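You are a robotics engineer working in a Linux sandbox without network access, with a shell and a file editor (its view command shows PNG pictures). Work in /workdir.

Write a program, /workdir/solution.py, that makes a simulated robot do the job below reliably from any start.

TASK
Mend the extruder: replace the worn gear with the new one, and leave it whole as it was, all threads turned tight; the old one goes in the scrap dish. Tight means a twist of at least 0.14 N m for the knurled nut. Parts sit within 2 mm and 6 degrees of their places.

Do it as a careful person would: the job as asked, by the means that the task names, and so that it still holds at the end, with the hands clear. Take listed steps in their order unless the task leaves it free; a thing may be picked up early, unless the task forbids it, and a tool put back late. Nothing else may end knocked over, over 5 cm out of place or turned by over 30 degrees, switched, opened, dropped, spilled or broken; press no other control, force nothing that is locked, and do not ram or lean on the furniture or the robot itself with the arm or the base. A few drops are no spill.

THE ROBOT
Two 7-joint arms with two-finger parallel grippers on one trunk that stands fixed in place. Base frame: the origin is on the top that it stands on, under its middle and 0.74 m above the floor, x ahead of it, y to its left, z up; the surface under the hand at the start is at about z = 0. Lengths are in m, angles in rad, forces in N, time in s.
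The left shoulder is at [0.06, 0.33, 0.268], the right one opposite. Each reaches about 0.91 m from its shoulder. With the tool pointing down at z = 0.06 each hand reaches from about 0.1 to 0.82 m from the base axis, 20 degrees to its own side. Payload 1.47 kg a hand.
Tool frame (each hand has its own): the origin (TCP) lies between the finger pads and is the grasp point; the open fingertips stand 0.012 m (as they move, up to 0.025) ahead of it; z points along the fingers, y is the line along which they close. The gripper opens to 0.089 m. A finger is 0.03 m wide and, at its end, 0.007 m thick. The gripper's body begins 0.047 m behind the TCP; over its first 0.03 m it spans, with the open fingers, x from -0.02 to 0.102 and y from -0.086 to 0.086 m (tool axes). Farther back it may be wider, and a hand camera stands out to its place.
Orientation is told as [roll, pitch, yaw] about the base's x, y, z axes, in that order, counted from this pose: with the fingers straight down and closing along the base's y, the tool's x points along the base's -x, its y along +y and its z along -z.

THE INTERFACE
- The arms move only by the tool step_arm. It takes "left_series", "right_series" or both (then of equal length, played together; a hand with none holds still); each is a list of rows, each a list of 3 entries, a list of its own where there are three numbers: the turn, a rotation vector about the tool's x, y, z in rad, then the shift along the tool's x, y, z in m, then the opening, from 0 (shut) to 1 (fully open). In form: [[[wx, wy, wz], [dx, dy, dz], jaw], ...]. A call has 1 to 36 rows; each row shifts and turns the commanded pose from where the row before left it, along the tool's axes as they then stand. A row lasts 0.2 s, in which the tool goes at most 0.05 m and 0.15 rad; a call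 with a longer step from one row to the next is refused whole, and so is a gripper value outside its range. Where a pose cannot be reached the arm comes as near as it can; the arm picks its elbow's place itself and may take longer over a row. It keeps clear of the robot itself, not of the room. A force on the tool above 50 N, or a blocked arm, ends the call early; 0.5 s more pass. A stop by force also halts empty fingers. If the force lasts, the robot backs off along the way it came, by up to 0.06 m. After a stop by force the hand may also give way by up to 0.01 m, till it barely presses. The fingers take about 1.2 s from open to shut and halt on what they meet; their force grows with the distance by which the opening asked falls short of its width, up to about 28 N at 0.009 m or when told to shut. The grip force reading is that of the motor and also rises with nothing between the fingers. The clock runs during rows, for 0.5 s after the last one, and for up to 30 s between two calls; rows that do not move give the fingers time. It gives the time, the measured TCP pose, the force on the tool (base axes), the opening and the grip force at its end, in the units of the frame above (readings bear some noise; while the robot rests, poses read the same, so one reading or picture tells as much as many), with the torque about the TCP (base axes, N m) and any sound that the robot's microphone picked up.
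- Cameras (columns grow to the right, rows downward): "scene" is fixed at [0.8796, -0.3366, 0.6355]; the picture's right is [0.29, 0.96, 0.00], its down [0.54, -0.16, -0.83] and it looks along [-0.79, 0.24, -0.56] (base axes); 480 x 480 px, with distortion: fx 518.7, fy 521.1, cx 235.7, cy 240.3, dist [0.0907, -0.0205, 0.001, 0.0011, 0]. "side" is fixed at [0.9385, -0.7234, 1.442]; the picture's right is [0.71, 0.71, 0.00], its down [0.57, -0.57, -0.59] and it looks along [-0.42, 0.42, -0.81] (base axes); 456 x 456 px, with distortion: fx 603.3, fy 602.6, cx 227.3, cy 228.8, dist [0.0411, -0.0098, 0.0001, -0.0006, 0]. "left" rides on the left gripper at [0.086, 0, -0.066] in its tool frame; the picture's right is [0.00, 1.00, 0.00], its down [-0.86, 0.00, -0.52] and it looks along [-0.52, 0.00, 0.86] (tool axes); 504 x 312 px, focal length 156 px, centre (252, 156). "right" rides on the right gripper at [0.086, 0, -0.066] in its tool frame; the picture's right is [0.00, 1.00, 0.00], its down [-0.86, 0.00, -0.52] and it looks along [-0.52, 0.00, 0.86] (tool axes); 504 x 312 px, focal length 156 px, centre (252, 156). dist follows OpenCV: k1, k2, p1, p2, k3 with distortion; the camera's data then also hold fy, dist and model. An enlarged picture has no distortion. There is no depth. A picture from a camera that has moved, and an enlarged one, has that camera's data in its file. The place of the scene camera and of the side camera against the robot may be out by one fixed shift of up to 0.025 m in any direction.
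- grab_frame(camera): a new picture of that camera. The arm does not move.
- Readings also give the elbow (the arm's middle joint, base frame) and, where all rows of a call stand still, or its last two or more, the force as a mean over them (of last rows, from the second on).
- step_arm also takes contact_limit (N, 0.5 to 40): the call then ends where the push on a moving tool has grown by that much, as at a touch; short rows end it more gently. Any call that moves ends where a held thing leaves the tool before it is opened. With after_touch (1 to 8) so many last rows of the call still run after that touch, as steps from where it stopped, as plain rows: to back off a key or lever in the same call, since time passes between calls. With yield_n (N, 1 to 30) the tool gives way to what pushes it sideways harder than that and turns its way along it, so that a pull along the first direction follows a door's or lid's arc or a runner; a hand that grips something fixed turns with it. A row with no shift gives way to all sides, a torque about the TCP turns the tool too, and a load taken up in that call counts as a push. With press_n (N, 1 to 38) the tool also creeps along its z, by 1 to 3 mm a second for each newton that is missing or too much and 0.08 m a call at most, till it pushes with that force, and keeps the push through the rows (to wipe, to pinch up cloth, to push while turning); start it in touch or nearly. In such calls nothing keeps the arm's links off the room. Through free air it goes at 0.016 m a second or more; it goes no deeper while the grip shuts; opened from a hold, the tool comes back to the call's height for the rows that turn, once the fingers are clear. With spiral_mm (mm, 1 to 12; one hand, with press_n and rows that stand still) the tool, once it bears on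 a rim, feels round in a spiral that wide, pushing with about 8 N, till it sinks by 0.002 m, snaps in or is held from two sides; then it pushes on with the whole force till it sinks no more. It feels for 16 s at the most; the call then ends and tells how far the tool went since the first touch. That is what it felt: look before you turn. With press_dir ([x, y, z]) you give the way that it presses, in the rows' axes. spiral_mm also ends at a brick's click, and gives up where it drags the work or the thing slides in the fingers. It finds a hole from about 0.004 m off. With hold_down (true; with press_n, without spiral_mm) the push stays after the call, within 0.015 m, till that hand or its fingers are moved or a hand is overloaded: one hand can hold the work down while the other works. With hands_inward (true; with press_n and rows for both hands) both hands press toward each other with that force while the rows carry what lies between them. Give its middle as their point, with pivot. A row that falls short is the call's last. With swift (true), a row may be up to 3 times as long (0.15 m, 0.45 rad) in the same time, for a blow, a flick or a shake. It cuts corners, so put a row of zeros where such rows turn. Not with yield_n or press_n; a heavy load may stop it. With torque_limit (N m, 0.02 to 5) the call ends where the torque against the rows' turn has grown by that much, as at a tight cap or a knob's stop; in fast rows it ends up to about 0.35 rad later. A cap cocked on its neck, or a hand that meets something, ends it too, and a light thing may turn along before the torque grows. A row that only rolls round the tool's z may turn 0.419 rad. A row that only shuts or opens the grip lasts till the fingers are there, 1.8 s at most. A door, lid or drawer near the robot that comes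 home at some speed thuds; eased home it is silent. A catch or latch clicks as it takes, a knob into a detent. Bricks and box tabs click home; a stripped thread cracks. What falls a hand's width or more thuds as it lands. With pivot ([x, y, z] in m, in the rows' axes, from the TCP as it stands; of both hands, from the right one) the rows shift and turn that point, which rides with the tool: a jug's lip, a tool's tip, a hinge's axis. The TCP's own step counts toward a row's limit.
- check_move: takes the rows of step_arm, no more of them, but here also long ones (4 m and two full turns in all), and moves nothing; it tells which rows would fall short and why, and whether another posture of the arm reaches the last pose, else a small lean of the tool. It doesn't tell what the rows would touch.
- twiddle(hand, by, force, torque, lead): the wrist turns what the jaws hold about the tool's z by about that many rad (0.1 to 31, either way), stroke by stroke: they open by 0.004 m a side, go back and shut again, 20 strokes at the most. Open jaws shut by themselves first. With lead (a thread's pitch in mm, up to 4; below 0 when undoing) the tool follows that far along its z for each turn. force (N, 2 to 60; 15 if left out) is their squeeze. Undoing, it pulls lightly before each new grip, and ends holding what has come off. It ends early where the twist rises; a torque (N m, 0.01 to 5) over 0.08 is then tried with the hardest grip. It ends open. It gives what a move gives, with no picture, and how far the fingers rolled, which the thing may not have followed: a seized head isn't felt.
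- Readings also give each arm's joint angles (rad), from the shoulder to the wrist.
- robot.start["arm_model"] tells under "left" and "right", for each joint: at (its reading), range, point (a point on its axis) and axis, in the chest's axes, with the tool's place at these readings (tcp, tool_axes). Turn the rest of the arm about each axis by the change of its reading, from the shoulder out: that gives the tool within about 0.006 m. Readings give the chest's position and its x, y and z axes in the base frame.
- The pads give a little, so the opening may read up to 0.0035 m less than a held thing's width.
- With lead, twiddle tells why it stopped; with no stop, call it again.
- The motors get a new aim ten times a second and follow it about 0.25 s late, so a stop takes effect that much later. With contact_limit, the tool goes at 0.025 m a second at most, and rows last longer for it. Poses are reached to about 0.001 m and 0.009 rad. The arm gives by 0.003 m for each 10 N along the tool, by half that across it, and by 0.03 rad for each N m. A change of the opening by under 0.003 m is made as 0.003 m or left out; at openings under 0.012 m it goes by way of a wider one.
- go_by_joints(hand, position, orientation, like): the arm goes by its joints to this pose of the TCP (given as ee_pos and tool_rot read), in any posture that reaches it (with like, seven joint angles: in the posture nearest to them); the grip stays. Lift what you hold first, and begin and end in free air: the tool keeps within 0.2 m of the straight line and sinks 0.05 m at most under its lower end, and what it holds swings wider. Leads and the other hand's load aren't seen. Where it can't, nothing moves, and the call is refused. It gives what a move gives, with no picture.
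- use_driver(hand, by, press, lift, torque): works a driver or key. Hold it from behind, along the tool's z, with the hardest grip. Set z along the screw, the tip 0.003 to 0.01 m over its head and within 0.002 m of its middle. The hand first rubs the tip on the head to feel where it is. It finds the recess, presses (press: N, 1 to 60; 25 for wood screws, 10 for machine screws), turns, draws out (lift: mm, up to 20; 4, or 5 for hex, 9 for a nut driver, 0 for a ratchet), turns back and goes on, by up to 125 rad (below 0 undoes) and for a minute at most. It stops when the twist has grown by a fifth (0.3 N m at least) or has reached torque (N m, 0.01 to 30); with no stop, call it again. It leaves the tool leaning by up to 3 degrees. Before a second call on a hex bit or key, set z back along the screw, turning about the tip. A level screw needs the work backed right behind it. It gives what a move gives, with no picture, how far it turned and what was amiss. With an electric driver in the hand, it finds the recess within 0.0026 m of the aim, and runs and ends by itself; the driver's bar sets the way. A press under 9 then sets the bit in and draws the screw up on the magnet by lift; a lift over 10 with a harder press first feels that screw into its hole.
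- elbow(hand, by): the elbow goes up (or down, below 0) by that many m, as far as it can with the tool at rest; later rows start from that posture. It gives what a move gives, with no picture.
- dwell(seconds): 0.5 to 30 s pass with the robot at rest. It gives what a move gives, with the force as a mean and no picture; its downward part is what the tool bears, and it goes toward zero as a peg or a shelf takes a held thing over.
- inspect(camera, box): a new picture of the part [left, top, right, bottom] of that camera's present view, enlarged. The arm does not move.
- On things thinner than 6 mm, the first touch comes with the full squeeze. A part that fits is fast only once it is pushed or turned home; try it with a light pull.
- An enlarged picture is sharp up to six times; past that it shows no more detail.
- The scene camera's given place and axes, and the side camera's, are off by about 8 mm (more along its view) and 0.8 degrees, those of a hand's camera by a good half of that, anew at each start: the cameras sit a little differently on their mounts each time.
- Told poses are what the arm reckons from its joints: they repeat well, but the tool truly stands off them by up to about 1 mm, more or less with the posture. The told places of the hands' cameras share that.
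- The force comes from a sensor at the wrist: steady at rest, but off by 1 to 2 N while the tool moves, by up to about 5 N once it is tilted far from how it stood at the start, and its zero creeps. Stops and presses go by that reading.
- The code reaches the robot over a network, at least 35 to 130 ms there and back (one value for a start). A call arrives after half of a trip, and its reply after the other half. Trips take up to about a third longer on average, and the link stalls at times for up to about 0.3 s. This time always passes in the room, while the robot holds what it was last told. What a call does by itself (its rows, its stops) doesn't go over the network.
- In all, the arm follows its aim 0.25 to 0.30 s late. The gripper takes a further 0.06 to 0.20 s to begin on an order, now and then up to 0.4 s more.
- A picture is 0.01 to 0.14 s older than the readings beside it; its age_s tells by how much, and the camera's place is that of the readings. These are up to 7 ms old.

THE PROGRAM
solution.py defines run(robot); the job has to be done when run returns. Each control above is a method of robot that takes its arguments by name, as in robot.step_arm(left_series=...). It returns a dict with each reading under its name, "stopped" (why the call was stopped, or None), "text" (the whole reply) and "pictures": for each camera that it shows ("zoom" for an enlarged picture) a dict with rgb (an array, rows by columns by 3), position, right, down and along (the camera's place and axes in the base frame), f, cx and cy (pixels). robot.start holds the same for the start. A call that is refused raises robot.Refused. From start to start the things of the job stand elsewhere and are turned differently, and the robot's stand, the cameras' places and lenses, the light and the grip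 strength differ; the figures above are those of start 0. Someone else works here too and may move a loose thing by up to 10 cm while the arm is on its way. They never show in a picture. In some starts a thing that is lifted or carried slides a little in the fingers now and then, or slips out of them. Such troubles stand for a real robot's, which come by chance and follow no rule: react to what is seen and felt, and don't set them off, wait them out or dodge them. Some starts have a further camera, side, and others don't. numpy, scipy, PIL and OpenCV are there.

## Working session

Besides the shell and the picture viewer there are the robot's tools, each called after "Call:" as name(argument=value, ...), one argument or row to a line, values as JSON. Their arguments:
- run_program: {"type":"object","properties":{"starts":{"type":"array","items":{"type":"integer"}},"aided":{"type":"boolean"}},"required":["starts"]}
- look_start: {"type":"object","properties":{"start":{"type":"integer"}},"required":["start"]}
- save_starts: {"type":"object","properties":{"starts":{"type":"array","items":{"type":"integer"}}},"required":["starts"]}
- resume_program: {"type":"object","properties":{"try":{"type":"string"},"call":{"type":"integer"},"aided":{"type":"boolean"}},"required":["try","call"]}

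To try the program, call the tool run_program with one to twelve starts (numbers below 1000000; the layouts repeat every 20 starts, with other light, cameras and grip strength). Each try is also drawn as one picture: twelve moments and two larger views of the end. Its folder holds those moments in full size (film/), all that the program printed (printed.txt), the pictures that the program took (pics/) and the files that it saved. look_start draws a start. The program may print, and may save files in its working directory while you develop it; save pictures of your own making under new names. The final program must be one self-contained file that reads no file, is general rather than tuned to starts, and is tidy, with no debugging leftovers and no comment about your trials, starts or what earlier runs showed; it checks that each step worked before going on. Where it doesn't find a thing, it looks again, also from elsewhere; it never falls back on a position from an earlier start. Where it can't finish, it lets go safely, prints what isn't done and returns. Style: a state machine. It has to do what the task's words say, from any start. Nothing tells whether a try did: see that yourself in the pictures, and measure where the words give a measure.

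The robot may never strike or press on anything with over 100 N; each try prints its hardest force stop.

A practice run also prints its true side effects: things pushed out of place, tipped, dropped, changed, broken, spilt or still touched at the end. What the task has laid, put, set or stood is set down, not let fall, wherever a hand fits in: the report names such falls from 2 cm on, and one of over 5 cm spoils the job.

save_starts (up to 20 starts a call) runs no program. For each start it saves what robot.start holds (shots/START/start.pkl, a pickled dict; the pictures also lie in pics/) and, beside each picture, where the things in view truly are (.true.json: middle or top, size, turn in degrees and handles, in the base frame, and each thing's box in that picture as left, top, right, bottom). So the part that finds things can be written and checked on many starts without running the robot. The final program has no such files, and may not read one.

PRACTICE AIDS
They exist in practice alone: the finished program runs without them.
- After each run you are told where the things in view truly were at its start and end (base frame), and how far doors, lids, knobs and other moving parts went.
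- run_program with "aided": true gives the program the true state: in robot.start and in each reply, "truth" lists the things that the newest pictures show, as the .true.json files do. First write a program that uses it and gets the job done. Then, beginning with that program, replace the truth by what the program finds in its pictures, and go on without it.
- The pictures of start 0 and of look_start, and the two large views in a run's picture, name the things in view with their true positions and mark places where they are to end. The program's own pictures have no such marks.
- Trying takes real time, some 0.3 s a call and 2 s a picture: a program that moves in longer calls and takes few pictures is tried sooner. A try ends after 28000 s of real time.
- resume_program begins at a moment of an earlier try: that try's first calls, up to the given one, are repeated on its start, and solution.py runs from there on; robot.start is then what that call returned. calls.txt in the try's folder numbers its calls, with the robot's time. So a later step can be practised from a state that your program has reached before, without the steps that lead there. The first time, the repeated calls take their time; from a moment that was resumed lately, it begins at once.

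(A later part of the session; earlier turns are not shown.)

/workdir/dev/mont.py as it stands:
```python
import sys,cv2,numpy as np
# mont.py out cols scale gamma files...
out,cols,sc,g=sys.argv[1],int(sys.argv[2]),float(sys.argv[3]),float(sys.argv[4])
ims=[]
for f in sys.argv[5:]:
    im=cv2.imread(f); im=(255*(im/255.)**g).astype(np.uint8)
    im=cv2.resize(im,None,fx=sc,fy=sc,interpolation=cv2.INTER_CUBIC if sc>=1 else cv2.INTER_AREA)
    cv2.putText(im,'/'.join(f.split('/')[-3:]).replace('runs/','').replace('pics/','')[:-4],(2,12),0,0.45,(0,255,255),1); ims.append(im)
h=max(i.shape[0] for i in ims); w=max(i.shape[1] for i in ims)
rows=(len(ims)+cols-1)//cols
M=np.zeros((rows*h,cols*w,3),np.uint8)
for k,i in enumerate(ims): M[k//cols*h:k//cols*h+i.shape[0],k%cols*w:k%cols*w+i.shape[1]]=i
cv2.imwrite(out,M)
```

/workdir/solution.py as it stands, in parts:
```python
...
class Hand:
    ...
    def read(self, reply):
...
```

```bash
cd /workdir; cat src/g_job.py; cat dev/x_drop.py; cat dev/log.py
```

```text
# ---------------------------------------------------------------- the job

PITCH = 0.8 * MM
THREAD_HELD = 4.1 * MM
TWIST = 0.21
TRIES = 8


class State(Enum):
    """Each state is named by what it has to get done."""
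    SURVEY = 'finding the extruder'
    CALIBRATE = 'measuring the extruder'
    UNDO_NUT = 'undoing the nuts'
    PARK_NUT = 'laying the nuts aside'
    PARK_COVER = 'taking the cover off'
    SCRAP_GEAR = 'putting the worn gear in the scrap dish'
    FIT_GEAR = 'fitting the new gear'
    FIT_COVER = 'putting the cover back'
    START_NUT = 'putting the nuts back'
    TIGHTEN_NUT = 'tightening the nuts'
    INSPECT = 'the last check'
    DONE = 'nothing'


def sits(thing, seat, within):
    off = place(thing.pose) - seat
    return length(flat(off)) < within and abs(off[2]) < 2.5 * MM and tilt(thing.pose) < 0.06


class Job:
    def __init__(self, robot):
        self.robot = robot
        self.hands = [Hand(robot, side) for side in ('left', 'right')]
        self.bench = self.hand = None
        self.stud = 0
        self.gauged = self.mended = False
        self.cover_turn = 0.0

    @property
    def nut(self):
        return self.bench.nuts[self.stud]

    def seat(self, point):
        return apply(self.bench.frame.pose, point)

    def nut_seat(self, stud):
        return self.seat(X * STUD_X * (2 * stud - 1) + UP * NUT_HEIGHT)

    # ---- getting ready

    def sight(self, views, colour, z, size):
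        fit = best(patch(view, colour, z, size) for view in views)
        return fit.pose if fit.quality > 0.5 else None

    def survey(self):
        """Finds the things roughly, picks the hand that reaches them best and clears the other away."""
        views = [View(self.robot.grab_frame(camera=name)['pictures'][name]) for name in self.robot.start['pictures']]
        for hand, yaw in ((None, 0), (self.hands[0], 1.5), (self.hands[1], -1.5)):
            if hand is not None:
                hand.travel(pointing_down((0.38, 0.22 * hand.sign, 0.3), yaw + np.pi))
                views.append(hand.look())
            cover = self.sight(views, 'red', FRAME.height, 2 * COVER_HALF)
            dish = self.sight(views, 'green', DISH_RIM, (DISH_SIZE, DISH_SIZE))
            board = self.sight(views, 'blue', 6 * MM, (0.19, 0.11))
            if cover is not None and dish is not None:
                break
        else:
            raise Trouble('the cover or the scrap dish is not to be seen')
        board = dish if board is None else board

        def margin(hand):
            distances = [length(flat(place(T) - hand.shoulder)) for T in (cover, dish, board)]
            return min(min(distances) - 0.22, 0.72 - max(distances))
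        idle, self.hand = sorted(self.hands, key=margin)
        aside = np.array([0.38, 0.55 * idle.sign, 0.3])
        idle.travel(pointing_down(aside, idle.yaw_for(aside, idle.wrist)))
        self.bench = Bench(self.hand, cover, board, dish)
        return State.CALIBRATE

    def calibrate(self):
        """Looks at the cover from all round; that fixes both its pose and the camera's."""
        bench, hand = self.bench, self.hand
        guess = bench.frame.pose = bench.find_colour('red', FRAME.height, 2 * COVER_HALF, place(bench.frame.pose))
        at = flat(place(guess)) + UP * (CLEAR + 5 * MM)
        views, fits = [], []
        for wrist, pitch, higher in ((-2.3, 0, 0), (-1.5, 0.35, 0), (-1.1, 0, 0.04), (0, 0, 0), (0, -0.35, 0),
                                     (1.1, 0, 0), (1.5, 0.35, 0), (1.6, -0.3, 0), (2.3, 0, 0)):
            bench.go(pointing_down(at + UP * higher, hand.yaw_for(at, wrist), pitch))
            view = bench.look_at(COVER, guess, 0.012)
            fit = detect(view, COVER, [guess], 0.02, 0.012)
            if fit.quality > SEEN:
                views.append(view)
                fits.append(fit)
        if len(views) < 7:
            raise Trouble('the cover is not where it was first seen')
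        mount, cover, misfit = calibrate(views, fits)
        if misfit > 2.5:
            raise Trouble('the pictures of the cover do not agree')
        hand.mount, bench.table = mount, cover[2, 3] - FRAME.height
        bench.frame.pose = bench.cover.pose = pose(place(cover), heading(cover))
        for stud, nut in enumerate(bench.nuts):
            nut.pose = pose(self.nut_seat(stud))
        bench.map_table()
        return State.UNDO_NUT

    def take_cover_pose(self, T):
        """The cover on its posts tells where the extruder is; the nuts on it go along."""
        bench, before = self.bench, self.bench.frame.pose
        bench.cover.pose = pose(flat(place(T)) + UP * before[2, 3], heading(T))
        bench.frame.pose = bench.cover.pose @ pose(yaw=-self.cover_turn)
        for nut in bench.nuts:
            if nut is not bench.held and length(place(nut.pose) - place(before)) < 0.045:
                nut.pose = bench.frame.pose @ inverse(before) @ nut.pose

    def find_closed(self):
        """Measures the extruder by its cover."""
        bench, before = self.bench, self.bench.cover.pose
        bench.hover(place(before), CLEAR)
        if not bench.see(bench.cover):
            found = bench.find_colour('red', before[2, 3], 2 * COVER_HALF, place(before))
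            self.take_cover_pose(pose(place(found), heading(before) + wrap(heading(found) - heading(before), np.pi)))
            bench.hover(place(found), CLEAR)
            if not bench.see(bench.cover):
                raise Trouble('the cover cannot be seen clearly')
        self.take_cover_pose(bench.cover.pose)

    # ---- turning a nut

    def nut_height(self):
        """How far the nut stands over its seat, or None if it is not upright on its stud."""
        off = place(self.nut.pose) - self.nut_seat(self.stud)
        return off[2] if length(flat(off)) < 3 * MM and tilt(self.nut.pose) < 0.1 else None

    def sight_nut(self):
        """Looks from above whether the nut is on its stud."""
        self.find_closed()
        self.bench.hover(self.nut_seat(self.stud), CLEAR)
        return self.bench.see(self.nut) and self.nut_height() is not None

    def surround_nut(self):
        self.bench.surround(self.nut, pointing_down(place(self.nut.pose) + UP * NUT.above, heading(self.hand.tool)))

    def regrip(self, wrist):
        """Lets go of the nut, swings the wrist and takes the nut again; gives its height over its seat."""
        bench, hand, nut = self.bench, self.hand, self.nut
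        hand.grip(NUT.width + 9 * MM)
        hand.spin(hand.free_turn(wrist))
        if not bench.see(nut, 6 * MM) or tilt(nut.pose) > 0.1:
            raise Trouble('the nut is not to be seen upright on its stud')
        hand.move(pointing_down(place(nut.pose) + UP * NUT.above, heading(hand.tool)))
        bench.close_on(nut)
        return nut.pose[2, 3] - self.nut_seat(self.stud)[2]

    def undo_nut(self):
        bench, hand, nut = self.bench, self.hand, self.nut
        if not self.sight_nut():
            bench.find(nut)
            if self.nut_height() is None:
                return State.START_NUT if self.mended else State.PARK_NUT
        self.surround_nut()
        if not self.gauged:
            bench.frame.pose = bench.cover.pose = raised(bench.frame.pose, nut.pose[2, 3] - self.nut_seat(0)[2])
            self.gauged = True
        for _ in range(20):
            height = self.regrip(-WRIST_LIMIT)
            stroke, left = hand.free_turn(WRIST_LIMIT), (THREAD_HELD - height) / PITCH * TURN
            if left > 0:
                hand.spin(min(stroke, left), PITCH, 0.14 if height < 0.4 * MM else 0.41)
            if left < stroke + 1.5:
                break
        else:
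            raise Trouble('the nut does not rise on its stud')
        self.regrip(-1.2)
        if 'come off' not in hand.twiddle(by=-14, lead=-PITCH / MM):
            raise Trouble('the nut has not come off yet')
        bench.close_on(nut)
        nut.pose = pose(place(hand.tool) - UP * NUT.above)
        bench.lift(nut)
        return State.START_NUT if self.mended else State.PARK_NUT

    def park_nut(self):
        self.bench.park(self.nut)
        self.stud = 1 - self.stud
        return State.UNDO_NUT if self.stud else State.PARK_COVER

    def find_stud(self):
        """Measures the stud that is due from two sides, past the nut in the hand; gives the nut's seat."""
        bench, hand = self.bench, self.hand
        views, over = [], flat(self.nut_seat(self.stud)) + UP * CLEAR
        for first in (True, False):
            yaw = hand.yaw_for(over, 0.4) if first else heading(hand.tool) + hand.free_turn(WRIST_LIMIT - 0.2)
            bench.go(pointing_down(over, yaw) @ pose(-0.015 * X))
            views.append(hand.look(around(bench.frame.pose, COVER_HALF + 5 * MM, 0, NUT_HEIGHT)))
        cover = best(pin_down(view, COVER, bench.cover.pose, 6 * MM, play=STANDING) for view in views)
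        if cover.quality < SEEN - 0.1:
            self.find_closed()
            raise Trouble('the extruder has been moved')
        self.take_cover_pose(cover.pose)
        guess = pose(self.nut_seat(self.stud) - UP * NUT_HEIGHT)
        fit = best(refine(views, stud_edges, pose(shift) @ guess, STANDING * (1, 1, 0, 0, 0, 0))
                   for shift in grid((X, 0.6 * MM, 0.6 * MM), (Y, 0.6 * MM, 0.6 * MM)))
        agrees = fit.quality > 0.4 and length(place(fit.pose) - place(guess)) < 1.5 * MM
        return place(fit.pose if agrees else guess) + UP * NUT_HEIGHT

    def takes_thread(self):
        """Turns the nut with a light push, and tries it with a light pull."""
        bench, hand = self.bench, self.hand
        bench.measure_grip()
        axis, start = pose(place(hand.tool @ bench.grip)), raised(hand.tool, -MM)
        turns = np.linspace(0, hand.free_turn(-WRIST_LIMIT), 36)
        hand.follow([hand.tool] + [axis @ pose(UP * PITCH * a / TURN, a) @ inverse(axis) @ start for a in turns])
        if not hand.rise(4 * MM, 0.5 * MM, contact_limit=3):
            return True
        hand.rise(6 * MM, 2 * MM)
        hand.spin(-turns[-1])
        return False

    def start_nut(self):
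        bench, hand, nut = self.bench, self.hand, self.nut
        if bench.held is not nut:
            bench.find(nut)
            if self.nut_height() is not None:
                return State.TIGHTEN_NUT
        bench.pick(nut)
        seat = self.find_stud()
        self.check_grip(0.1, 3 * MM)
        bench.thread_on(seat, heading(hand.tool), 5.4 * MM, self.takes_thread)
        bench.release(9 * MM)
        return State.TIGHTEN_NUT

    def tighten_nut(self):
        bench, hand, nut = self.bench, self.hand, self.nut
        if length(place(hand.tool) - place(nut.pose)) > 0.025:
            if not self.sight_nut():
                return State.START_NUT
            self.surround_nut()
        for _ in range(20):
            height = self.regrip(WRIST_LIMIT)
            if not hand.spin(hand.free_turn(-WRIST_LIMIT), PITCH, 0.41 if height > MM else 0.2, torque_limit=0.1):
                break
        if self.regrip(1.2) > SEATED:
            bench.recover()
            return State.UNDO_NUT
        for _ in range(4):
            if 'torque asked for' in hand.twiddle(by=0.5, lead=PITCH / MM, force=30, torque=TWIST):
                break
            self.regrip(1.2)
        else:
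            raise Trouble('the nut is down, but the twist has not risen enough')
        hand.grip(NUT.opening)
        hand.rise(0.03, 0.01)
        self.stud = 1 - self.stud
        return State.START_NUT if self.stud else State.INSPECT

    # ---- the cover and the gears

    def check_grip(self, lean, offset):
        """Sets the held thing down, to take it anew, if it has slid too far in the fingers."""
        bench, thing = self.bench, self.bench.held
        seen = bench.measure_grip()
        slid = length(place(bench.grip) - UP * thing.kind.above)
        if not seen or tilt(FLIP @ bench.grip) > lean or slid > offset:
            bench.park(thing)
            raise Trouble(f'the {thing.name} did not lie well in the fingers')

    def park_cover(self):
        bench = self.bench
        bench.park(bench.cover)
        return State.SCRAP_GEAR

    def open_up(self):
        """Finds which way round the opened extruder stands, and the worn gear in it."""
        bench = self.bench
        bench.go(pointing_down(flat(place(bench.frame.pose)) + UP * CLEAR, bench.along_frame()) @ pose(-0.06 * X))
        view = bench.look_at(FRAME, bench.frame.pose, 0.01)
        fit = best(pin_down(view, FRAME, bench.frame.pose @ pose(yaw=turn), 6 * MM, play=STANDING)
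                   for turn in (0, np.pi))
        before = bench.frame.pose
        if fit.quality > bench.frame.seen:
            bench.frame.pose = fit.pose
        else:
            bench.hunt(bench.frame, place(before))
        self.cover_turn = np.pi * (abs(wrap(heading(before) - heading(bench.frame.pose))) > np.pi / 2)
        bench.old_gear.pose = pose(self.seat(GEAR_SEAT))

    def find_dish(self):
        bench = self.bench
        bench.dish = bench.find_colour('green', bench.table + DISH_RIM, (DISH_SIZE, DISH_SIZE), place(bench.dish))

    def is_scrapped(self):
        """Whether the worn gear's tan covers enough of the inside of the dish."""
        self.find_dish()
        inside = apply(self.bench.dish, grid((X, 0.03, 2 * MM), (Y, 0.03, 2 * MM)))
        view = self.hand.look(inside)
        r, g, b = sample(view.rgb, view.project(inside)[None])[0].T
        return np.mean((r > g) & (r > 1.4 * b)) > 0.15

    def scrap_gear(self):
        """Sets the gear down with the fingers across the dish's corners, where they have room to open."""
        bench, gear = self.bench, self.bench.old_gear
        if gear.pose is None:
            self.open_up()
        elif bench.held is None and self.is_scrapped():
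            return State.INSPECT if self.mended else State.FIT_GEAR
        bench.pick(gear)
        self.find_dish()
        self.check_grip(0.2, 6 * MM)
        floor = flat(place(bench.dish)) + UP * (bench.table + 7 * MM)
        bench.set_down(floor, heading(bench.dish) + (np.arange(4) + 0.5) * TURN / 4, spare=5 * MM)
        return State.SCRAP_GEAR

    def fit_gear(self):
        bench, hand, gear = self.bench, self.hand, self.bench.new_gear
        bench.pick(gear)
        bench.find_frame()
        self.check_grip(0.2, 4 * MM)
        seat = self.seat(GEAR_SEAT)
        bench.thread_on(seat, bench.along_frame(), 14.5 * MM)
        bench.push_home(seat, wiggle=0.05)
        bench.release()
        hand.rise(0.04, 0.01)
        bench.find_frame()
        if not bench.see(gear) or not sits(gear, self.seat(GEAR_SEAT), 2 * MM):
            raise Trouble('the new gear does not sit on its pin')
        return State.FIT_COVER

    def fit_cover(self):
        bench, hand, cover = self.bench, self.hand, self.bench.cover
        bench.pick(cover)
        bench.find_frame()
        self.check_grip(0.2, 5 * MM)
        seat = place(bench.frame.pose)
        yaw = heading(bench.frame.pose) + self.cover_turn + heading(hand.tool) - heading(hand.tool @ bench.grip)
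        if abs(hand.wrist_for(seat, yaw)) > WRIST_LIMIT:
            yaw, self.cover_turn = yaw + np.pi, np.pi - self.cover_turn
        bench.thread_on(seat, yaw, 13.3 * MM)
        bench.push_home(seat)
        bench.release()
        hand.rise(0.04, 0.01)
        if not bench.see(cover) or not sits(cover, seat, 4 * MM):
            raise Trouble('the cover does not sit on its posts')
        self.take_cover_pose(cover.pose)
        self.mended = True
        return State.START_NUT

    def inspect(self):
        """Sees that both nuts are down and that the worn gear is still in the dish."""
        for self.stud in (0, 1):
            if not self.sight_nut() or self.nut_height() > 2 * MM:
                return State.TIGHTEN_NUT
        return State.DONE if self.is_scrapped() else State.SCRAP_GEAR

    # ---- the state machine

    def attempt(self, action):
        """Runs an action; gives what it gives, or None after trouble."""
        try:
            return action()
        except (Trouble, self.robot.Refused) as trouble:
            print(f'{action.__name__}: {trouble}')

    def let_go(self):
        if self.bench.held is not None:
            self.bench.park(self.bench.held)

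    def withdraw(self):
        self.bench.hover(place(self.hand.tool), 0.25, self.hand.wrist)

    def run(self, state=State.SURVEY):
        tries = Counter()
        try:
            while state is not State.DONE and tries[state, self.stud] < TRIES:
                tries[state, self.stud] += 1
                following = self.attempt(getattr(self, state.name.lower()))
                if following is None and self.bench is not None:
                    self.attempt(self.bench.recover)
                state = following or state
        except Lost as lost:
            print(lost)
        if self.bench is not None:
            self.attempt(self.let_go)
            self.attempt(self.withdraw)
        if state is State.DONE:
            print('The extruder is mended.')
        else:
            print('Not done:', ', '.join(step.value for step in list(State)[list(State).index(state):-1]))


def run(robot):
    Job(robot).run()

_wrap(Bench,'free_lanes',lambda r,b,t: log('   lanes',len(r),r[:1]))
_wrap(Bench,'tip',lambda r,b,t: log('  TIPPED',ps(t.pose)),lambda b,t: (log('  TIP',ps(t.pose)),print(f'    tip {t.name} tilt {np.degrees(tilt(t.pose)):.0f} at',place(t.pose).round(3))))
_wrap(Bench,'study',None,lambda b,t,at: log('  STUDY',at))
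_wrap(Bench,'rake_out',lambda r,b,t: log('  RAKED to',place(t.pose)),lambda b,t: (log('  RAKE',ps(t.pose)),print('    rake',b.way_out(t).round(3))))
def snap(robot,name):
    r=robot.grab_frame(camera='scene')
    cv2.imwrite(f'{name}.png',r['pictures']['scene']['rgb'][:,:,::-1]); return r.get('truth')
def get(j,thing):
    b=j.bench; t0=_S['t']; log('GET',thing.name)
    for i in range(8):
        try: b.pick(thing); j.check_grip(0.2,5*MM); print(f'  got {thing.name} after {_S["t"]-t0:.0f} s',ps(FLIP@b.grip)[:22],[t.get('tilt') for t in j.robot.grab_frame(camera=j.hand.side).get('truth',[]) if thing.name in t['name']]); return True
        except Trouble as e: print('    trouble',e); log('TROUBLE',e); j.attempt(b.recover)
        except Lost as e: print('    LOST',e); return False
    print('  FAILED'); return False
def drop(j,rng,k,pitches):
    b,h=j.bench,j.hand; thing=b.held
    F=b.frame.pose
    while True:
        off=np.array([rng.uniform(-1,1)*0.085,rng.uniform(-1,1)*0.065,0]); at=flat(apply(F,off))+UP*CLEAR
        if abs(off[0])>0.05 or abs(off[1])>0.025: break
    if rng.random()<DISH and b.dish is not None: at=flat(place(b.dish))+UP*CLEAR+rng.uniform(-0.03,0.03,3)*(1,1,0)
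    yaw=h.yaw_for(at,rng.uniform(1.3,2.2)*rng.choice([-1,1])); pitch=rng.uniform(0,0.25)
    b.go(pointing_down(at,yaw,pitch))
    thing.strayed=True; b.release(); thing.pose=pose(at); h.move(pointing_down(at,yaw))
    b.hover(at,0.25); tr=snap(j.robot,f'drop{k}')
    print(f'drop {k} {thing.name} at',at.round(3),f't {_S["t"]:.0f}',[(t['centre'],t.get('tilt')) for t in tr or [] if thing.name in t['name']])
def run(robot):
    j=Job(robot); j.survey(); j.calibrate(); b=j.bench; h=j.hand
    rng=np.random.default_rng(int(abs(place(b.frame.pose)[1])*1000)+SEED)
    k=0
    if 'g' in WHAT:
      if get(j,b.new_gear):
        for i in range(N):
            drop(j,rng,k,(0.7,1.5)); k+=1
            if not get(j,b.new_gear): break
        else: b.park(b.new_gear)
    if 'n' in WHAT or 'c' in WHAT:
        st=State.UNDO_NUT
        while st is not State.PARK_COVER:
            f=j.attempt(getattr(j,st.name.lower()))
            if f is None: j.attempt(b.recover)
            st=f or st
            if st is State.PARK_NUT and f and 'n' in WHAT:
                for i in range(N//2):
                    drop(j,rng,k,(0,1.5)); k+=1
                    if not get(j,j.nut): return
    if 'c' in WHAT and get(j,b.cover):
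        for i in range(N):
            drop(j,rng,k,(0,0.7)); k+=1
            if not get(j,b.cover): break


# ======================= development logging (not part of the final program)
import pickle, time, functools, traceback, os
np.set_printoptions(precision=4,suppress=True,linewidth=200)
_LOG=open('log.txt','w'); _S={'t':0,'n':0,'ex':1,'job':None,'fmax':0}
os.makedirs('v',exist_ok=True)
def ps(T): return f"{np.round(place(T)*1000,2)} yaw {np.degrees(heading(T)):.1f} tilt {np.round(np.degrees(T[:2,2]),1)}"
def log(*a): print(f"{_S['t']:7.1f}",*a,file=_LOG,flush=True)
def _wrap(cls,name,after=None,before=None):
    f=getattr(cls,name) if isinstance(cls,type) else cls[name]
    @functools.wraps(f)
    def g(*a,**k):
        if before: before(*a,**k)
        r=f(*a,**k)
        if after: after(r,*a,**k)
        return r
    if isinstance(cls,type): setattr(cls,name,g)
    else: cls[name]=g
def _read(r,h,reply):
    _S['t']=reply['clock']; e=reply[h.side+'_elbow']; _S['ex']=min(_S['ex'],e[0]); h.q=np.array(reply[h.side+'_joint angles']); h.text=reply['text']
    extra=[l for l in reply['text'].split('\n') if l and not l.startswith(('left','right','chest','clock','stopped'))]
    log('     .',h.side[0],np.round(place(h.tool)*1000,1),f'y{heading(h.tool):.2f} wr{h.wrist:.2f} q3 {h.q[2]:.2f} ex{e[0]:.2f} F',h.force,'Tz',h.torque[2],'w',h.width,(h.stopped or '').split('; the commanded')[0].replace('the force on the tool changed by as much as was asked','FORCE')[:130],str(extra)[:200] if extra else '')
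_wrap(Hand,'read',_read)
def _look(v,h,*a):
    _S['n']+=1; v.n=_S['n']; _S['v']=v
    cv2.imwrite(f"v/{v.n:04d}.png",v.rgb[:,:,::-1].astype(np.uint8))
    pickle.dump(dict(f=v.f,cx=v.centre[0]+.5,cy=v.centre[1]+.5,position=place(v.told),right=v.told[:3,0],down=v.told[:3,1],along=v.told[:3,2],mount=h.mount),open(f"v/{v.n:04d}.pkl",'wb'))
_wrap(Hand,'look',_look)
def _kn(k): return 'NUT' if k is NUT else 'GEAR' if k is GEAR else 'COVER' if k is COVER else 'FRAME'
_wrap(Bench,'accept',lambda r,b,t,v,f: log('   accept',t.name,f'v{v.n}',r,f'q{f.quality:.2f}',ps(f.pose)))
_wrap(Bench,'measure_grip',lambda r,b: log('   grip',b.held.name,f"v{_S['n']}",r,f"q{_S['q']:.2f}",ps(FLIP@b.grip),'| at',np.round(place(b.hand.tool@b.grip)*1000,2)))
def _pd(r,v,k,*a,**kw): _S['q']=r.quality
_wrap(globals(),'pin_down',_pd)
_wrap(globals(),'detect',lambda r,v,k,*a,**kw: log('   detect',_kn(k),f'v{v.n}',f'q{r.quality:.2f}',ps(r.pose)))
_wrap(globals(),'calibrate',lambda r,V,F: log('   calibrated',np.round(place(r[0])*1000,2),turn_of(r[0]),ps(r[1]),f'misfit {r[2]:.2f}'))
_wrap(globals(),'patch',lambda r,v,c,*a: log('   patch',c,f"v{getattr(v,'n',0)}",f'q{r.quality:.2f}',ps(r.pose) if r.pose is not None else ''))
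_wrap(Bench,'free_spot',lambda r,b,t: log('   spot',t.name,r))
_wrap(Bench,'map_table',lambda r,b: cv2.imwrite(f"room{_S['n']}.png",np.clip(b.room[1]*2500+60*(b.room[1]>0),0,255).astype(np.uint8)))
_wrap(Bench,'aim',None,lambda b,at,yaw: log('  AIM',np.round(at*1000,2)))
_wrap(Bench,'thread_on',lambda r,b,seat,*a,**k: log('  caught at',round(b.height_over(seat)*1000,2)),lambda b,seat,*a,**k: log('  THREAD_ON',np.round(seat*1000,2)))
_wrap(Bench,'push_home',lambda r,b,seat,*a,**k: log('  home at',round(b.height_over(seat)*1000,2)))
_wrap(Bench,'hunt',None,lambda b,t,near: log('  HUNT',t.name,near))
_wrap(Hand,'free_turn',lambda r,h,w: abs(r-(w-h.wrist))>.01 and log('   LIMITED',w,r))
_wrap(Hand,'unwind',lambda r,h: r and log('   UNWOUND',h.joints))
_wrap(Job,'takes_thread',lambda r,j: log('   takes',r),lambda j: log('   touch at',round(j.bench.height_over(j.nut_seat(j.stud))*1000,2)))
_wrap(Job,'find_stud',lambda r,j: log('   stud',np.round(r*1000,2),'by cover',np.round(j.nut_seat(j.stud)*1000,2)))
def _scr(r,j):
    v=_S['v']; inside=apply(j.bench.dish,grid((X,0.03,2*MM),(Y,0.03,2*MM))); r_,g,b=sample(v.rgb,v.project(inside)[None])[0].T
    log('   scrapped',r,f'v{v.n}',round(np.mean((r_>g)&(r_>1.4*b)),3))
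_wrap(Job,'is_scrapped',_scr)
def _before(j,action):
    log('STATE',action.__name__,j.stud,'min elbow x',_S['ex'])
    hs=j.hands; rb=j.robot
    try:
        j.robot=None
        for h in hs: h.robot=None
        pickle.dump((j,action.__name__),open(f"state_{_S['t']:07.1f}_{action.__name__}.pkl",'wb'))
    finally:
        j.robot=rb
        for h in hs: h.robot=rb
_attempt=Job.attempt
def _attempt2(j,action):
    log('STATE',action.__name__,j.stud,'min elbow x',_S['ex'])
    @functools.wraps(action)
    def a():
        try: return action()
        except Exception as e: log('TROUBLE',action.__name__,repr(e)); raise
    return _attempt(j,a)
Job.attempt=_attempt2
```

```bash
cd /workdir; (cat src/[a-g]_*.py dev/log.py dev/x_drop.py; echo "WHAT='g';N=5;SEED=2;DISH=0") > solution.py; python3 -c "import ast;ast.parse(open('solution.py').read())"; wc -l solution.py
```

```text
1694 solution.py
```

Call:
run_program(
  starts=[20,22,23,26],
  aided=true,
)

```text
start 20: the program ran to its end; ended at 407 s after 246 calls; force stops 0; side effects: none; picture: runs/039_start20/film.png
truly, at the start (base frame, m): extruder middle [0.271, -0.154, 0.045], turned 110.0 degrees; new gear middle [0.434, 0.093, 0.015], turned 76.0 degrees; extruder cover middle [0.269, -0.15, 0.08], turned 110.0 degrees; knurled nut middle [0.282, -0.185, 0.09], turned 110.0 degrees; knurled nut middle [0.257, -0.115, 0.09], turned 110.0 degrees; worn gear middle [0.267, -0.145, 0.067], turned 110.0 degrees; scrap dish top [0.332, 0.079, 0.01], turned 135.0 degrees; parts board middle [0.409, 0.098, 0.009], turned 87.0 degrees; scrap dish middle [0.332, 0.079, 0.017], turned -45.0 degrees
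truly, at the end (base frame, m): extruder middle [0.271, -0.154, 0.045], turned 110.0 degrees; new gear middle [0.108, -0.235, 0.009], turned -43.0 degrees; extruder cover middle [0.269, -0.15, 0.08], turned 110.0 degrees; knurled nut middle [0.282, -0.185, 0.09], turned 110.0 degrees; knurled nut middle [0.257, -0.115, 0.09], turned 110.0 degrees; worn gear middle [0.267, -0.145, 0.067], turned 110.0 degrees; scrap dish top [0.332, 0.079, 0.01], turned 135.0 degrees; scrap dish middle [0.332, 0.079, 0.017], turned -45.0 degrees; parts board middle [0.409, 0.098, 0.009], turned 87.0 degrees
  got new gear after 17 s [  0.33  -0.06 -17.79] [0]
drop 0 new gear at [ 0.314 -0.185  0.145] t 70 [([0.399, -0.178, 0.009], 180)]
    tip new gear tilt 180 at [ 0.399 -0.179 -0.   ]
  got new gear after 92 s [  0.37  -0.08 -17.6 ] [0]
drop 1 new gear at [ 0.26  -0.079  0.145] t 174 [([0.268, -0.06, 0.01], 38)]
    rake [-0.017  0.063  0.   ]
    trouble the new gear lay hemmed in
  got new gear after 49 s [ -0.86  -0.12 -18.4 ] [0]
drop 2 new gear at [ 0.225 -0.139  0.145] t 232 [([0.108, -0.235, 0.009], 180)]
    tip new gear tilt 180 at [ 0.108 -0.235  0.   ]
    trouble the hand cannot reach the place
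    tip new gear tilt 180 at [ 0.108 -0.235 -0.   ]
    rake [-0.014  0.004  0.   ]
    trouble the hand cannot reach the place
    tip new gear tilt 180 at [ 0.108 -0.235 -0.001]
    trouble the hand cannot reach the place
    tip new gear tilt 180 at [ 0.108 -0.235  0.   ]
    rake [-0.014  0.004  0.   ]
    trouble the hand cannot reach the place
    tip new gear tilt 180 at [ 0.108 -0.235 -0.   ]
    trouble the hand cannot reach the place
    tip new gear tilt 180 at [ 0.108 -0.235 -0.   ]
    rake [-0.014  0.004  0.   ]
    trouble the hand cannot reach the place
    tip new gear tilt 180 at [ 0.108 -0.235  0.   ]
    trouble the hand cannot reach the place
    tip new gear tilt 180 at [ 0.108 -0.235 -0.   ]
    rake [-0.014  0.004  0.   ]
    trouble the hand cannot reach the place
  FAILED

start 22: the program ran to its end; ended at 156 s after 139 calls; force stops 0; side effects: none; picture: runs/039_start22/film.png
truly, at the start (base frame, m): extruder middle [0.281, -0.217, 0.045], turned 120.0 degrees; new gear middle [0.33, 0.055, 0.015], turned -75.0 degrees; extruder cover middle [0.279, -0.214, 0.08], turned 120.0 degrees; knurled nut middle [0.297, -0.246, 0.09], turned 120.0 degrees; knurled nut middle [0.26, -0.182, 0.09], turned 120.0 degrees; worn gear middle [0.276, -0.209, 0.067], turned 120.0 degrees; scrap dish top [0.258, 0.008, 0.01], turned 8.0 degrees; scrap dish middle [0.258, 0.008, 0.017], turned -172.0 degrees; parts board middle [0.303, 0.05, 0.009], turned 103.0 degrees
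truly, at the end (base frame, m): extruder middle [0.281, -0.217, 0.045], turned 120.0 degrees; new gear middle [0.38, -0.323, 0.01], turned 71.0 degrees; extruder cover middle [0.279, -0.214, 0.08], turned 120.0 degrees; knurled nut middle [0.297, -0.246, 0.09], turned 120.0 degrees; knurled nut middle [0.26, -0.182, 0.09], turned 120.0 degrees; worn gear middle [0.276, -0.209, 0.067], turned 120.0 degrees; scrap dish top [0.258, 0.008, 0.01], turned 8.0 degrees; scrap dish middle [0.258, 0.008, 0.017], turned -172.0 degrees; parts board middle [0.303, 0.05, 0.009], turned 103.0 degrees
  got new gear after 19 s [  0.13  -0.07 -18.07] [0]
drop 0 new gear at [ 0.321 -0.268  0.145] t 75 [([0.38, -0.323, 0.01], 38)]
    trouble the hand cannot reach the place
    rake [0.015 0.    0.   ]
    trouble the hand cannot reach the place
    trouble the hand cannot reach the place
    rake [0.015 0.    0.   ]
    trouble the hand cannot reach the place
    trouble the hand cannot reach the place
    rake [0.015 0.    0.   ]
    trouble the hand cannot reach the place
    trouble the hand cannot reach the place
    rake [0.015 0.    0.   ]
    trouble the hand cannot reach the place
  FAILED

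start 23: the program ran to its end; ended at 1081 s after 568 calls; force stops 0; side effects: none; picture: runs/039_start23/film.png
truly, at the start (base frame, m): extruder middle [0.381, -0.181, 0.045], turned 105.0 degrees; new gear middle [0.389, 0.016, 0.015], turned -85.0 degrees; extruder cover middle [0.38, -0.177, 0.08], turned 105.0 degrees; knurled nut middle [0.389, -0.212, 0.09], turned 105.0 degrees; knurled nut middle [0.37, -0.141, 0.09], turned 105.0 degrees; worn gear middle [0.378, -0.171, 0.067], turned 105.0 degrees; scrap dish top [0.264, 0.047, 0.01], turned -112.0 degrees; parts board middle [0.305, 0.03, 0.009], turned 68.0 degrees; scrap dish middle [0.264, 0.047, 0.017], turned 68.0 degrees
truly, at the end (base frame, m): extruder middle [0.381, -0.181, 0.045], turned 105.0 degrees; new gear middle [0.405, -0.142, 0.025], turned 161.0 degrees; extruder cover middle [0.38, -0.177, 0.08], turned 105.0 degrees; knurled nut middle [0.389, -0.212, 0.09], turned 105.0 degrees; knurled nut middle [0.37, -0.141, 0.09], turned 105.0 degrees; worn gear middle [0.378, -0.171, 0.067], turned 105.0 degrees; scrap dish top [0.264, 0.047, 0.01], turned -112.0 degrees; orange t-shirt middle [0.285, 0.466, 0.026], its own corners (two of the hem, then the upper outer ends) [[0.374, 0.419, 0.002], [0.257, 0.537, 0.002], [0.238, 0.515, 0.016], [0.307, 0.392, 0.001]], the middle of its top edge [0.177, 0.53, 0.008], 20% lying open
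  got new gear after 34 s [ -0.4  -0.2 -18.6] ya [0]
drop 0 new gear at [ 0.425 -0.118  0.145] t 91 [([0.405, -0.142, 0.025], 154)]
    LOST the new gear is nowhere to be seen

start 26: the program ran to its end; ended at 708 s after 440 calls; force stops 0; side effects: none; picture: runs/039_start26/film.png
truly, at the start (base frame, m): extruder middle [0.267, -0.045, 0.045], turned -179.0 degrees; new gear middle [0.353, 0.145, 0.01], turned 147.0 degrees; extruder cover middle [0.263, -0.045, 0.08], turned -179.0 degrees; knurled nut middle [0.3, -0.045, 0.09], turned -179.0 degrees; knurled nut middle [0.226, -0.046, 0.09], turned -179.0 degrees; worn gear middle [0.257, -0.046, 0.067], turned -179.0 degrees; scrap dish top [0.168, 0.084, 0.009], turned 33.0 degrees; parts board middle [0.246, 0.15, 0.009], turned 93.0 degrees; scrap dish middle [0.168, 0.083, 0.016], turned -147.0 degrees
truly, at the end (base frame, m): extruder middle [0.267, -0.045, 0.045], turned -179.0 degrees; new gear middle [0.259, 0.029, 0.017], turned 129.0 degrees; extruder cover middle [0.263, -0.045, 0.08], turned -179.0 degrees; knurled nut middle [0.3, -0.045, 0.09], turned -179.0 degrees; knurled nut middle [0.226, -0.046, 0.09], turned -179.0 degrees; worn gear middle [0.257, -0.046, 0.067], turned -179.0 degrees; scrap dish top [0.167, 0.086, 0.01], turned 39.0 degrees; orange t-shirt middle [0.235, 0.566, 0.026], its own corners (two of the hem, then the upper outer ends) [[0.324, 0.519, 0.002], [0.207, 0.637, 0.002], [0.188, 0.615, 0.016], [0.258, 0.492, 0.001]], the middle of its top edge [0.127, 0.63, 0.008], 20% lying open
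    trouble stopped in row 3 (right hand): the held thing left the tool; the commanded pose is now the measured one
  got new gear after 82 s [ -0.39  -0.22 -17.86] [0]
drop 0 new gear at [ 0.265 -0.021  0.145] t 132 [([0.259, 0.029, 0.017], 90)]
    LOST the new gear is nowhere to be seen
```

```bash
cd /workdir; dev/lg 039_start22 70 110 200 | head -80
```

```text
 71.0 . l [ 320.4 -268.1 145.9] y-0.13 wr-2.06 q3 0.15 ex0.17 F [-0.2 -0.1 -0.1] Tz 0.0 w 0.046 
 74.8 . l [ 320.6 -268.1 249.9] y1.99 wr-0.05 q3 -0.19 ex0.14 F [ 0. 0.1 -0.3] Tz -0.01 w 0.046 
 74.8 GET new gear
 78.5 . l [ 321. -268. 143.9] y-0.01 wr-1.95 q3 0.09 ex0.16 F [-0.2 0.2 0.2] Tz 0.0 w 0.046 
 78.5 detect GEAR v23 q0.28 [ 331.24 -271.54 143.67] yaw 4.1 tilt [0.8 0.2]
 78.5 accept new gear v23 False q0.28 [ 331.24 -271.54 143.67] yaw 4.1 tilt [0.8 0.2]
 78.5 HUNT new gear [ 0.3212 -0.2679 0.141 ]
 82.7 . l [ 321.5 -268.1 200.4] y1.99 wr-0.07 q3 -0.24 ex0.13 F [-0.2 0. -0.3] Tz 0.0 w 0.046 
 82.7 detect GEAR v25 q0.31 [ 275.2 -204.29 27.73] yaw 4.9 tilt [ -5. -39.8]
 82.7 accept new gear v25 False q0.31 [ 275.2 -204.29 27.73] yaw 4.9 tilt [ -5. -39.8]
 82.7 detect GEAR v26 q0.96 [ 385.57 -322.73 17.13] yaw 1.3 tilt [34.8 -1.1]
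 82.7 accept new gear v26 True q0.96 [ 385.57 -322.73 17.13] yaw 1.3 tilt [34.8 -1.1]
 88.5 . l [ 370.1 -309.7 156. ] y0.45 wr-1.57 q3 0.04 ex0.19 F [0. 0.1 0.3] Tz 0.0 w 0.046 
 89.5 . l [ 371.1 -309.8 156.6] y0.45 wr-1.57 q3 0.04 ex0.19 F [-0.2 0.5 0.1] Tz 0.01 w 0.046 
 90.3 . l [ 371.3 -309.6 153.2] y0.40 wr-1.62 q3 0.03 ex0.19 F [-0.3 -0.1 -0.1] Tz 0.0 w 0.046 
 90.3 accept new gear v27 True q0.93 [ 385.55 -322.38 16.29] yaw 1.3 tilt [34.8 -1.1]
 91.3 . l [ 371.6 -310. 153.8] y0.40 wr-1.62 q3 0.03 ex0.19 F [-0.3 0. 0.2] Tz 0.0 w 0.046 
 92.1 . l [ 372.6 -309.2 153.5] y0.38 wr-1.64 q3 0.03 ex0.19 F [-0.1 0. -0.2] Tz 0.0 w 0.046 
 93.2 . l [ 372.4 -309.1 153.2] y0.38 wr-1.64 q3 0.03 ex0.19 F [-0.2 0. -0.1] Tz 0.0 w 0.046 
 94.0 . l [ 373.3 -308.8 152.6] y0.37 wr-1.66 q3 0.04 ex0.19 F [0.1 0. 0. ] Tz -0.01 w 0.046 
 94.0 TROUBLE the hand cannot reach the place
 94.0 STATE recover 0 min elbow x 0.0441
 95.0 . l [ 373.6 -308.7 152.5] y0.37 wr-1.66 q3 0.04 ex0.19 F [-0.2 -0.1 0.2] Tz -0.01 w 0.0538 
 95.9 . l [ 373.4 -308.8 151.6] y0.34 wr-1.69 q3 0.04 ex0.19 F [-0.2 0.1 0.2] Tz 0.0 w 0.0538 
 96.7 . l [ 373.4 -308.8 151.6] y0.34 wr-1.69 q3 0.04 ex0.19 F [-0.1 0. 0.1] Tz 0.0 w 0.0538 
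 97.5 . l [ 374.3 -309.1 150.4] y0.31 wr-1.71 q3 0.04 ex0.19 F [ 0. 0.1 -0.2] Tz -0.01 w 0.0538 
 97.5 accept new gear v28 True q0.92 [ 385.29 -322.01 16.23] yaw 1.3 tilt [34.9 -1.1]
 97.5 RAKE [ 385.29 -322.01 16.23] yaw 1.3 tilt [34.9 -1.1]
 99.4 . l [ 374.5 -309. 150.1] y0.31 wr-1.71 q3 0.04 ex0.19 F [-0.1 -0.1 0.4] Tz 0.0 w 0.0 
 100.2 . l [ 373.6 -309.2 148.8] y0.38 wr-1.65 q3 0.04 ex0.19 F [0. 0.3 0.2] Tz -0.01 w 0.0 
 101.0 . l [ 373.2 -310.5 149.1] y0.37 wr-1.65 q3 0.03 ex0.19 F [ 0.2 -0.1 0.7] Tz 0.0 w 0.0 
 101.8 . l [ 372.7 -311.4 148.2] y0.42 wr-1.61 q3 0.02 ex0.19 F [ 0. 0. -0.2] Tz -0.01 w 0.0 
 101.8 TROUBLE the hand cannot reach the place
 101.8 STATE recover 0 min elbow x 0.0441
 103.1 . l [ 372.6 -311.3 147.9] y0.42 wr-1.61 q3 0.02 ex0.19 F [-0.1 0.1 0. ] Tz 0.0 w 0.0082 
 103.9 . l [ 373.2 -311.3 147.9] y0.39 wr-1.63 q3 0.03 ex0.19 F [0. 0. 0.5] Tz -0.01 w 0.0082 
 104.8 . l [ 373.1 -311.3 146.3] y0.39 wr-1.63 q3 0.03 ex0.19 F [0.1 0.1 0.3] Tz 0.0 w 0.0082 
 105.6 . l [ 374.3 -310.8 147. ] y0.36 wr-1.67 q3 0.03 ex0.19 F [-0.1 0. 0.3] Tz 0.0 w 0.0082 
 105.6 accept new gear v29 True q0.93 [ 385.23 -321.72 15.74] yaw 1.4 tilt [34.9 -1.1]
 107.2 . l [ 374.4 -310.7 146.5] y0.36 wr-1.67 q3 0.03 ex0.19 F [-0.2 0. 0. ] Tz -0.01 w 0.046 
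 108.0 . l [ 375.6 -309.8 145.9] y0.33 wr-1.71 q3 0.04 ex0.19 F [0. 0.2 0.3] Tz 0.0 w 0.046 
 108.9 . l [ 376.4 -309.6 145.6] y0.33 wr-1.71 q3 0.04 ex0.19 F [-0.2 0. 0.3] Tz 0.0 w 0.046 
 109.7 . l [ 376.4 -309.3 145.8] y0.32 wr-1.72 q3 0.04 ex0.19 F [-0.2 0. 0.1] Tz 0.0 w 0.046 
 109.7 TROUBLE the hand cannot reach the place
 109.7 STATE recover 0 min elbow x 0.0441
```

```bash
cd /workdir; python3 dev/mont.py /tmp/m.png 2 1.3 1 runs/039_start20/drop2.png runs/039_start22/drop0.png runs/039_start23/drop0.png runs/039_start26/drop0.png
```

```text
(no output)
```

View /tmp/m.png

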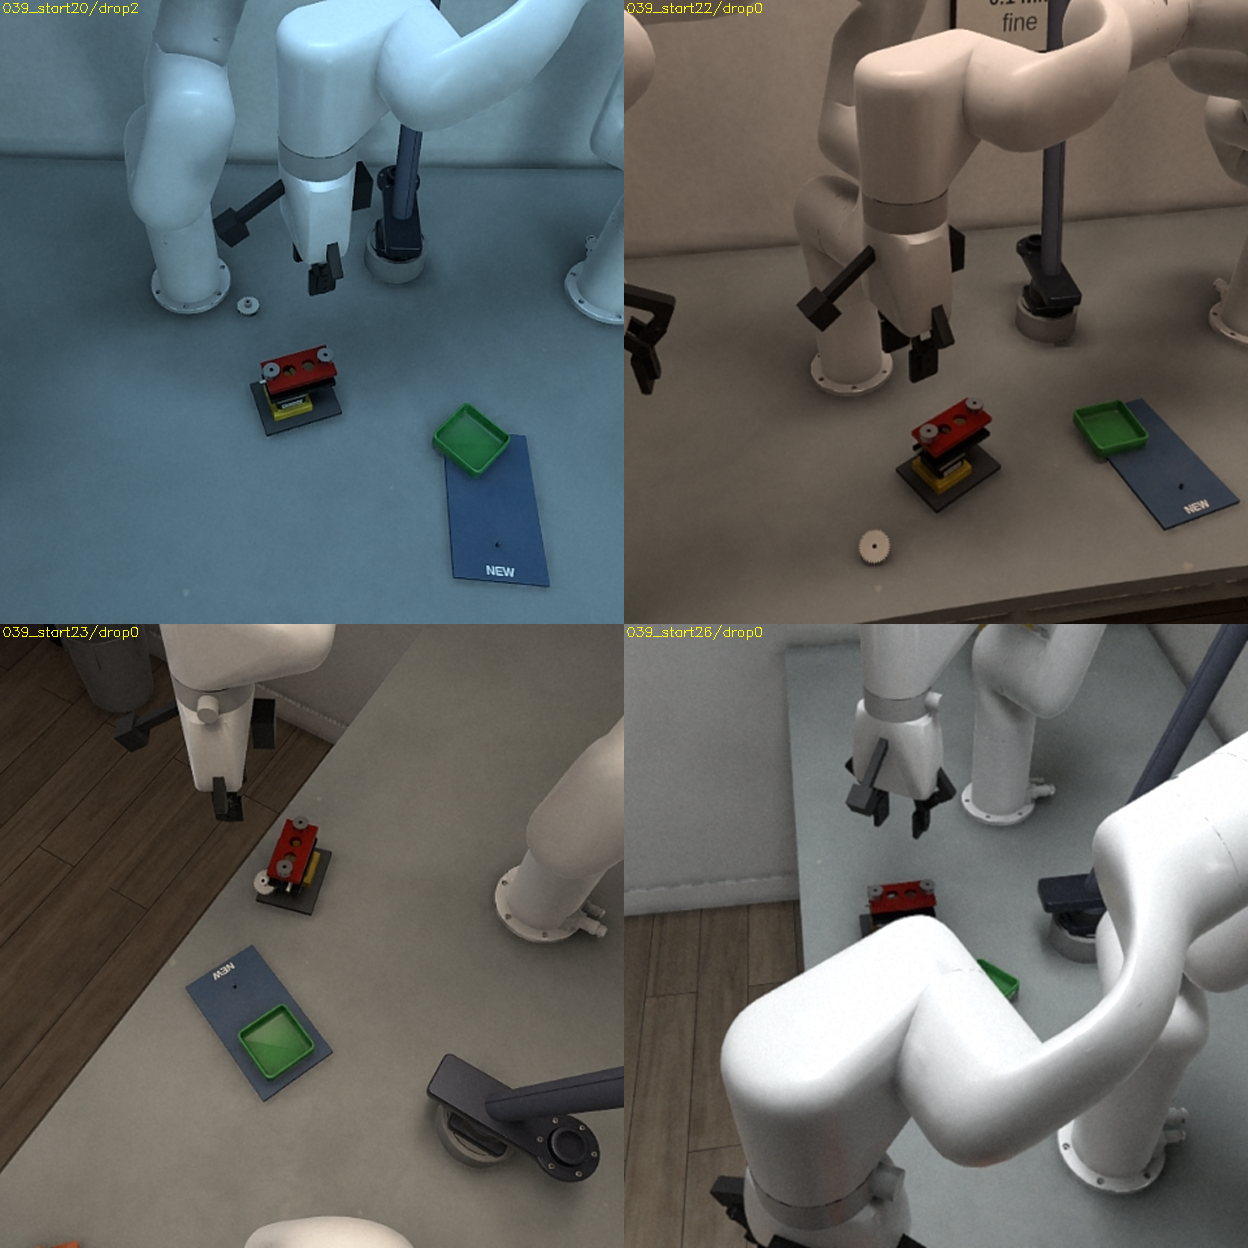

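```bash
cd /workdir; grep -H -B1 "held thing left" runs/0[0-3]*/log.txt | grep -v "^--" | grep "  \. " | sed 's/wr.*F \[/F[/; s/Tz.*w /w /; s/runs.//; s/.log.txt//' | cut -c1-150 | head -100
```

```text
027_start12-  325.9      . r [362.8 -45.5  99.6] y-1.52 F[0.2 0.1 0.3] w 0.0459  
027_start12:  327.5      . r [362.5 -45.2 115.8] y-1.52 F[-0.3 -0.2  0. ] w 6 (right hand): the held thing left the tool 
027_start12:  536.1      . r [ 390.9 -190.8  145.2] y2.78 F[-0.3 -0.3  0.2] w 3 (right hand): the held thing left the tool ['heard: thud']
027_start14:  167.4      . l [ 413.2 -123.4  145.2] y2.67 F[ 0.5 -0.7 -0.1] w 19 (left hand): the held thing left the tool ['heard: thud']
027_start18-  638.5      . l [ 268.7 -115.1  145.7] y0.13 F[ 0.5  0.1 -0.9] w 0.0211  
027_start18:  640.3      . l [ 297.5 -135.7  144.4] y1.07 F[-0.1  0.1 -0.8] w 7 (left hand): the held thing left the tool ['heard: thud']
028_start24-  392.6      . r [ 514.1 -109.1  144.9] y-2.67 F[ 0.1 -0.3 -0.8] w 0.046  
028_start24:  394.3      . r [298.7 -15.3 144.7] y3.09 F[ 0.1 -0.5  0. ] w 6 (right hand): the held thing left the tool 
028_start29:  159.1      . r [ 380.  -163.1  142. ] y0.20 F[-0.3 -0.8 -0.2] w 6 (right hand): the held thing left the tool 
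028_start29:  238.4      . r [414.9   9.4 145.3] y-0.66 F[-0.4 -0.5 -0.2] w 3 (right hand): the held thing left the tool 
033_start29:  264.3      . r [369.1  30.6 144.6] y-0.70 F[-0.7 -0.4 -0.2] w 3 (right hand): the held thing left the tool 
038_start26-  106.0      . r [362.  143.2 145.3] y-0.12 F[ 0.   0.1 -0.4] w 0.0343  
038_start26:  111.4      . r [ 353.3 -162.   144.8] y-2.73 F[ 0.2  0.3 -0.4] w 24 (right hand): the held thing left the tool ['heard: thud']
039_start26:   98.9      . r [362.8 144.1 144.5] y-0.11 F[ 0.2 -0.1 -0.3] w 3 (right hand): the held thing left the tool 
```

```bash
cd /workdir; ls runs | wc -l; ls runs | head -60 | tr '\n' ' '; echo; grep -l "held thing left" runs/*/printed.txt runs/*/log.txt | tr '\n' ' '; grep -h "slip\|left the tool" runs/02[0-8]*/printed.txt
```

```text
82
002_start0 003_start0 004_start0 005_start0 006_start0 007_start0 008_start0 009_start0 009_start11 009_start6 010_start0 011_start0 012_start0 013_start0 014_start0 015_start0 016_start0 017_start0 017_start3 018_start0 019_start0 020_start0 021_start0 022_start1 022_start2 022_start4 022_start5 022_start6 022_start7 022_start8 022_start9 023_start6 024_start5 025_start1 025_start10 025_start11 025_start4 025_start5 025_start6 026_start10 027_start12 027_start13 027_start14 027_start15 027_start16 027_start17 027_start18 027_start19 028_start20 028_start22 028_start23 028_start24 028_start26 028_start27 028_start28 028_start29 028_start30 028_start37 029_start29 030_start29 
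runs/027_start12/printed.txt runs/027_start14/printed.txt runs/027_start18/printed.txt runs/028_start24/printed.txt runs/028_start29/printed.txt runs/033_start29/printed.txt runs/038_start26/printed.txt runs/039_start26/printed.txt runs/027_start12/log.txt runs/027_start14/log.txt runs/027_start18/log.txt runs/028_start24/log.txt runs/028_start29/log.txt runs/033_start29/log.txt runs/038_start26/log.txt runs/039_start26/log.txt park_cover: the cover has slipped out
start_nut: stopped in row 3 (right hand): the held thing left the tool; the commanded pose is now the measured one
park_nut: stopped in row 19 (left hand): the held thing left the tool; the commanded pose is now the measured one
start_nut: stopped in row 7 (left hand): the held thing left the tool; the commanded pose is now the measured one
fit_cover: stopped in row 6 (right hand): the held thing left the tool; the commanded pose is now the measured one
park_nut: stopped in row 6 (right hand): the held thing left the tool; the commanded pose is now the measured one
park_nut: stopped in row 3 (right hand): the held thing left the tool; the commanded pose is now the measured one
```

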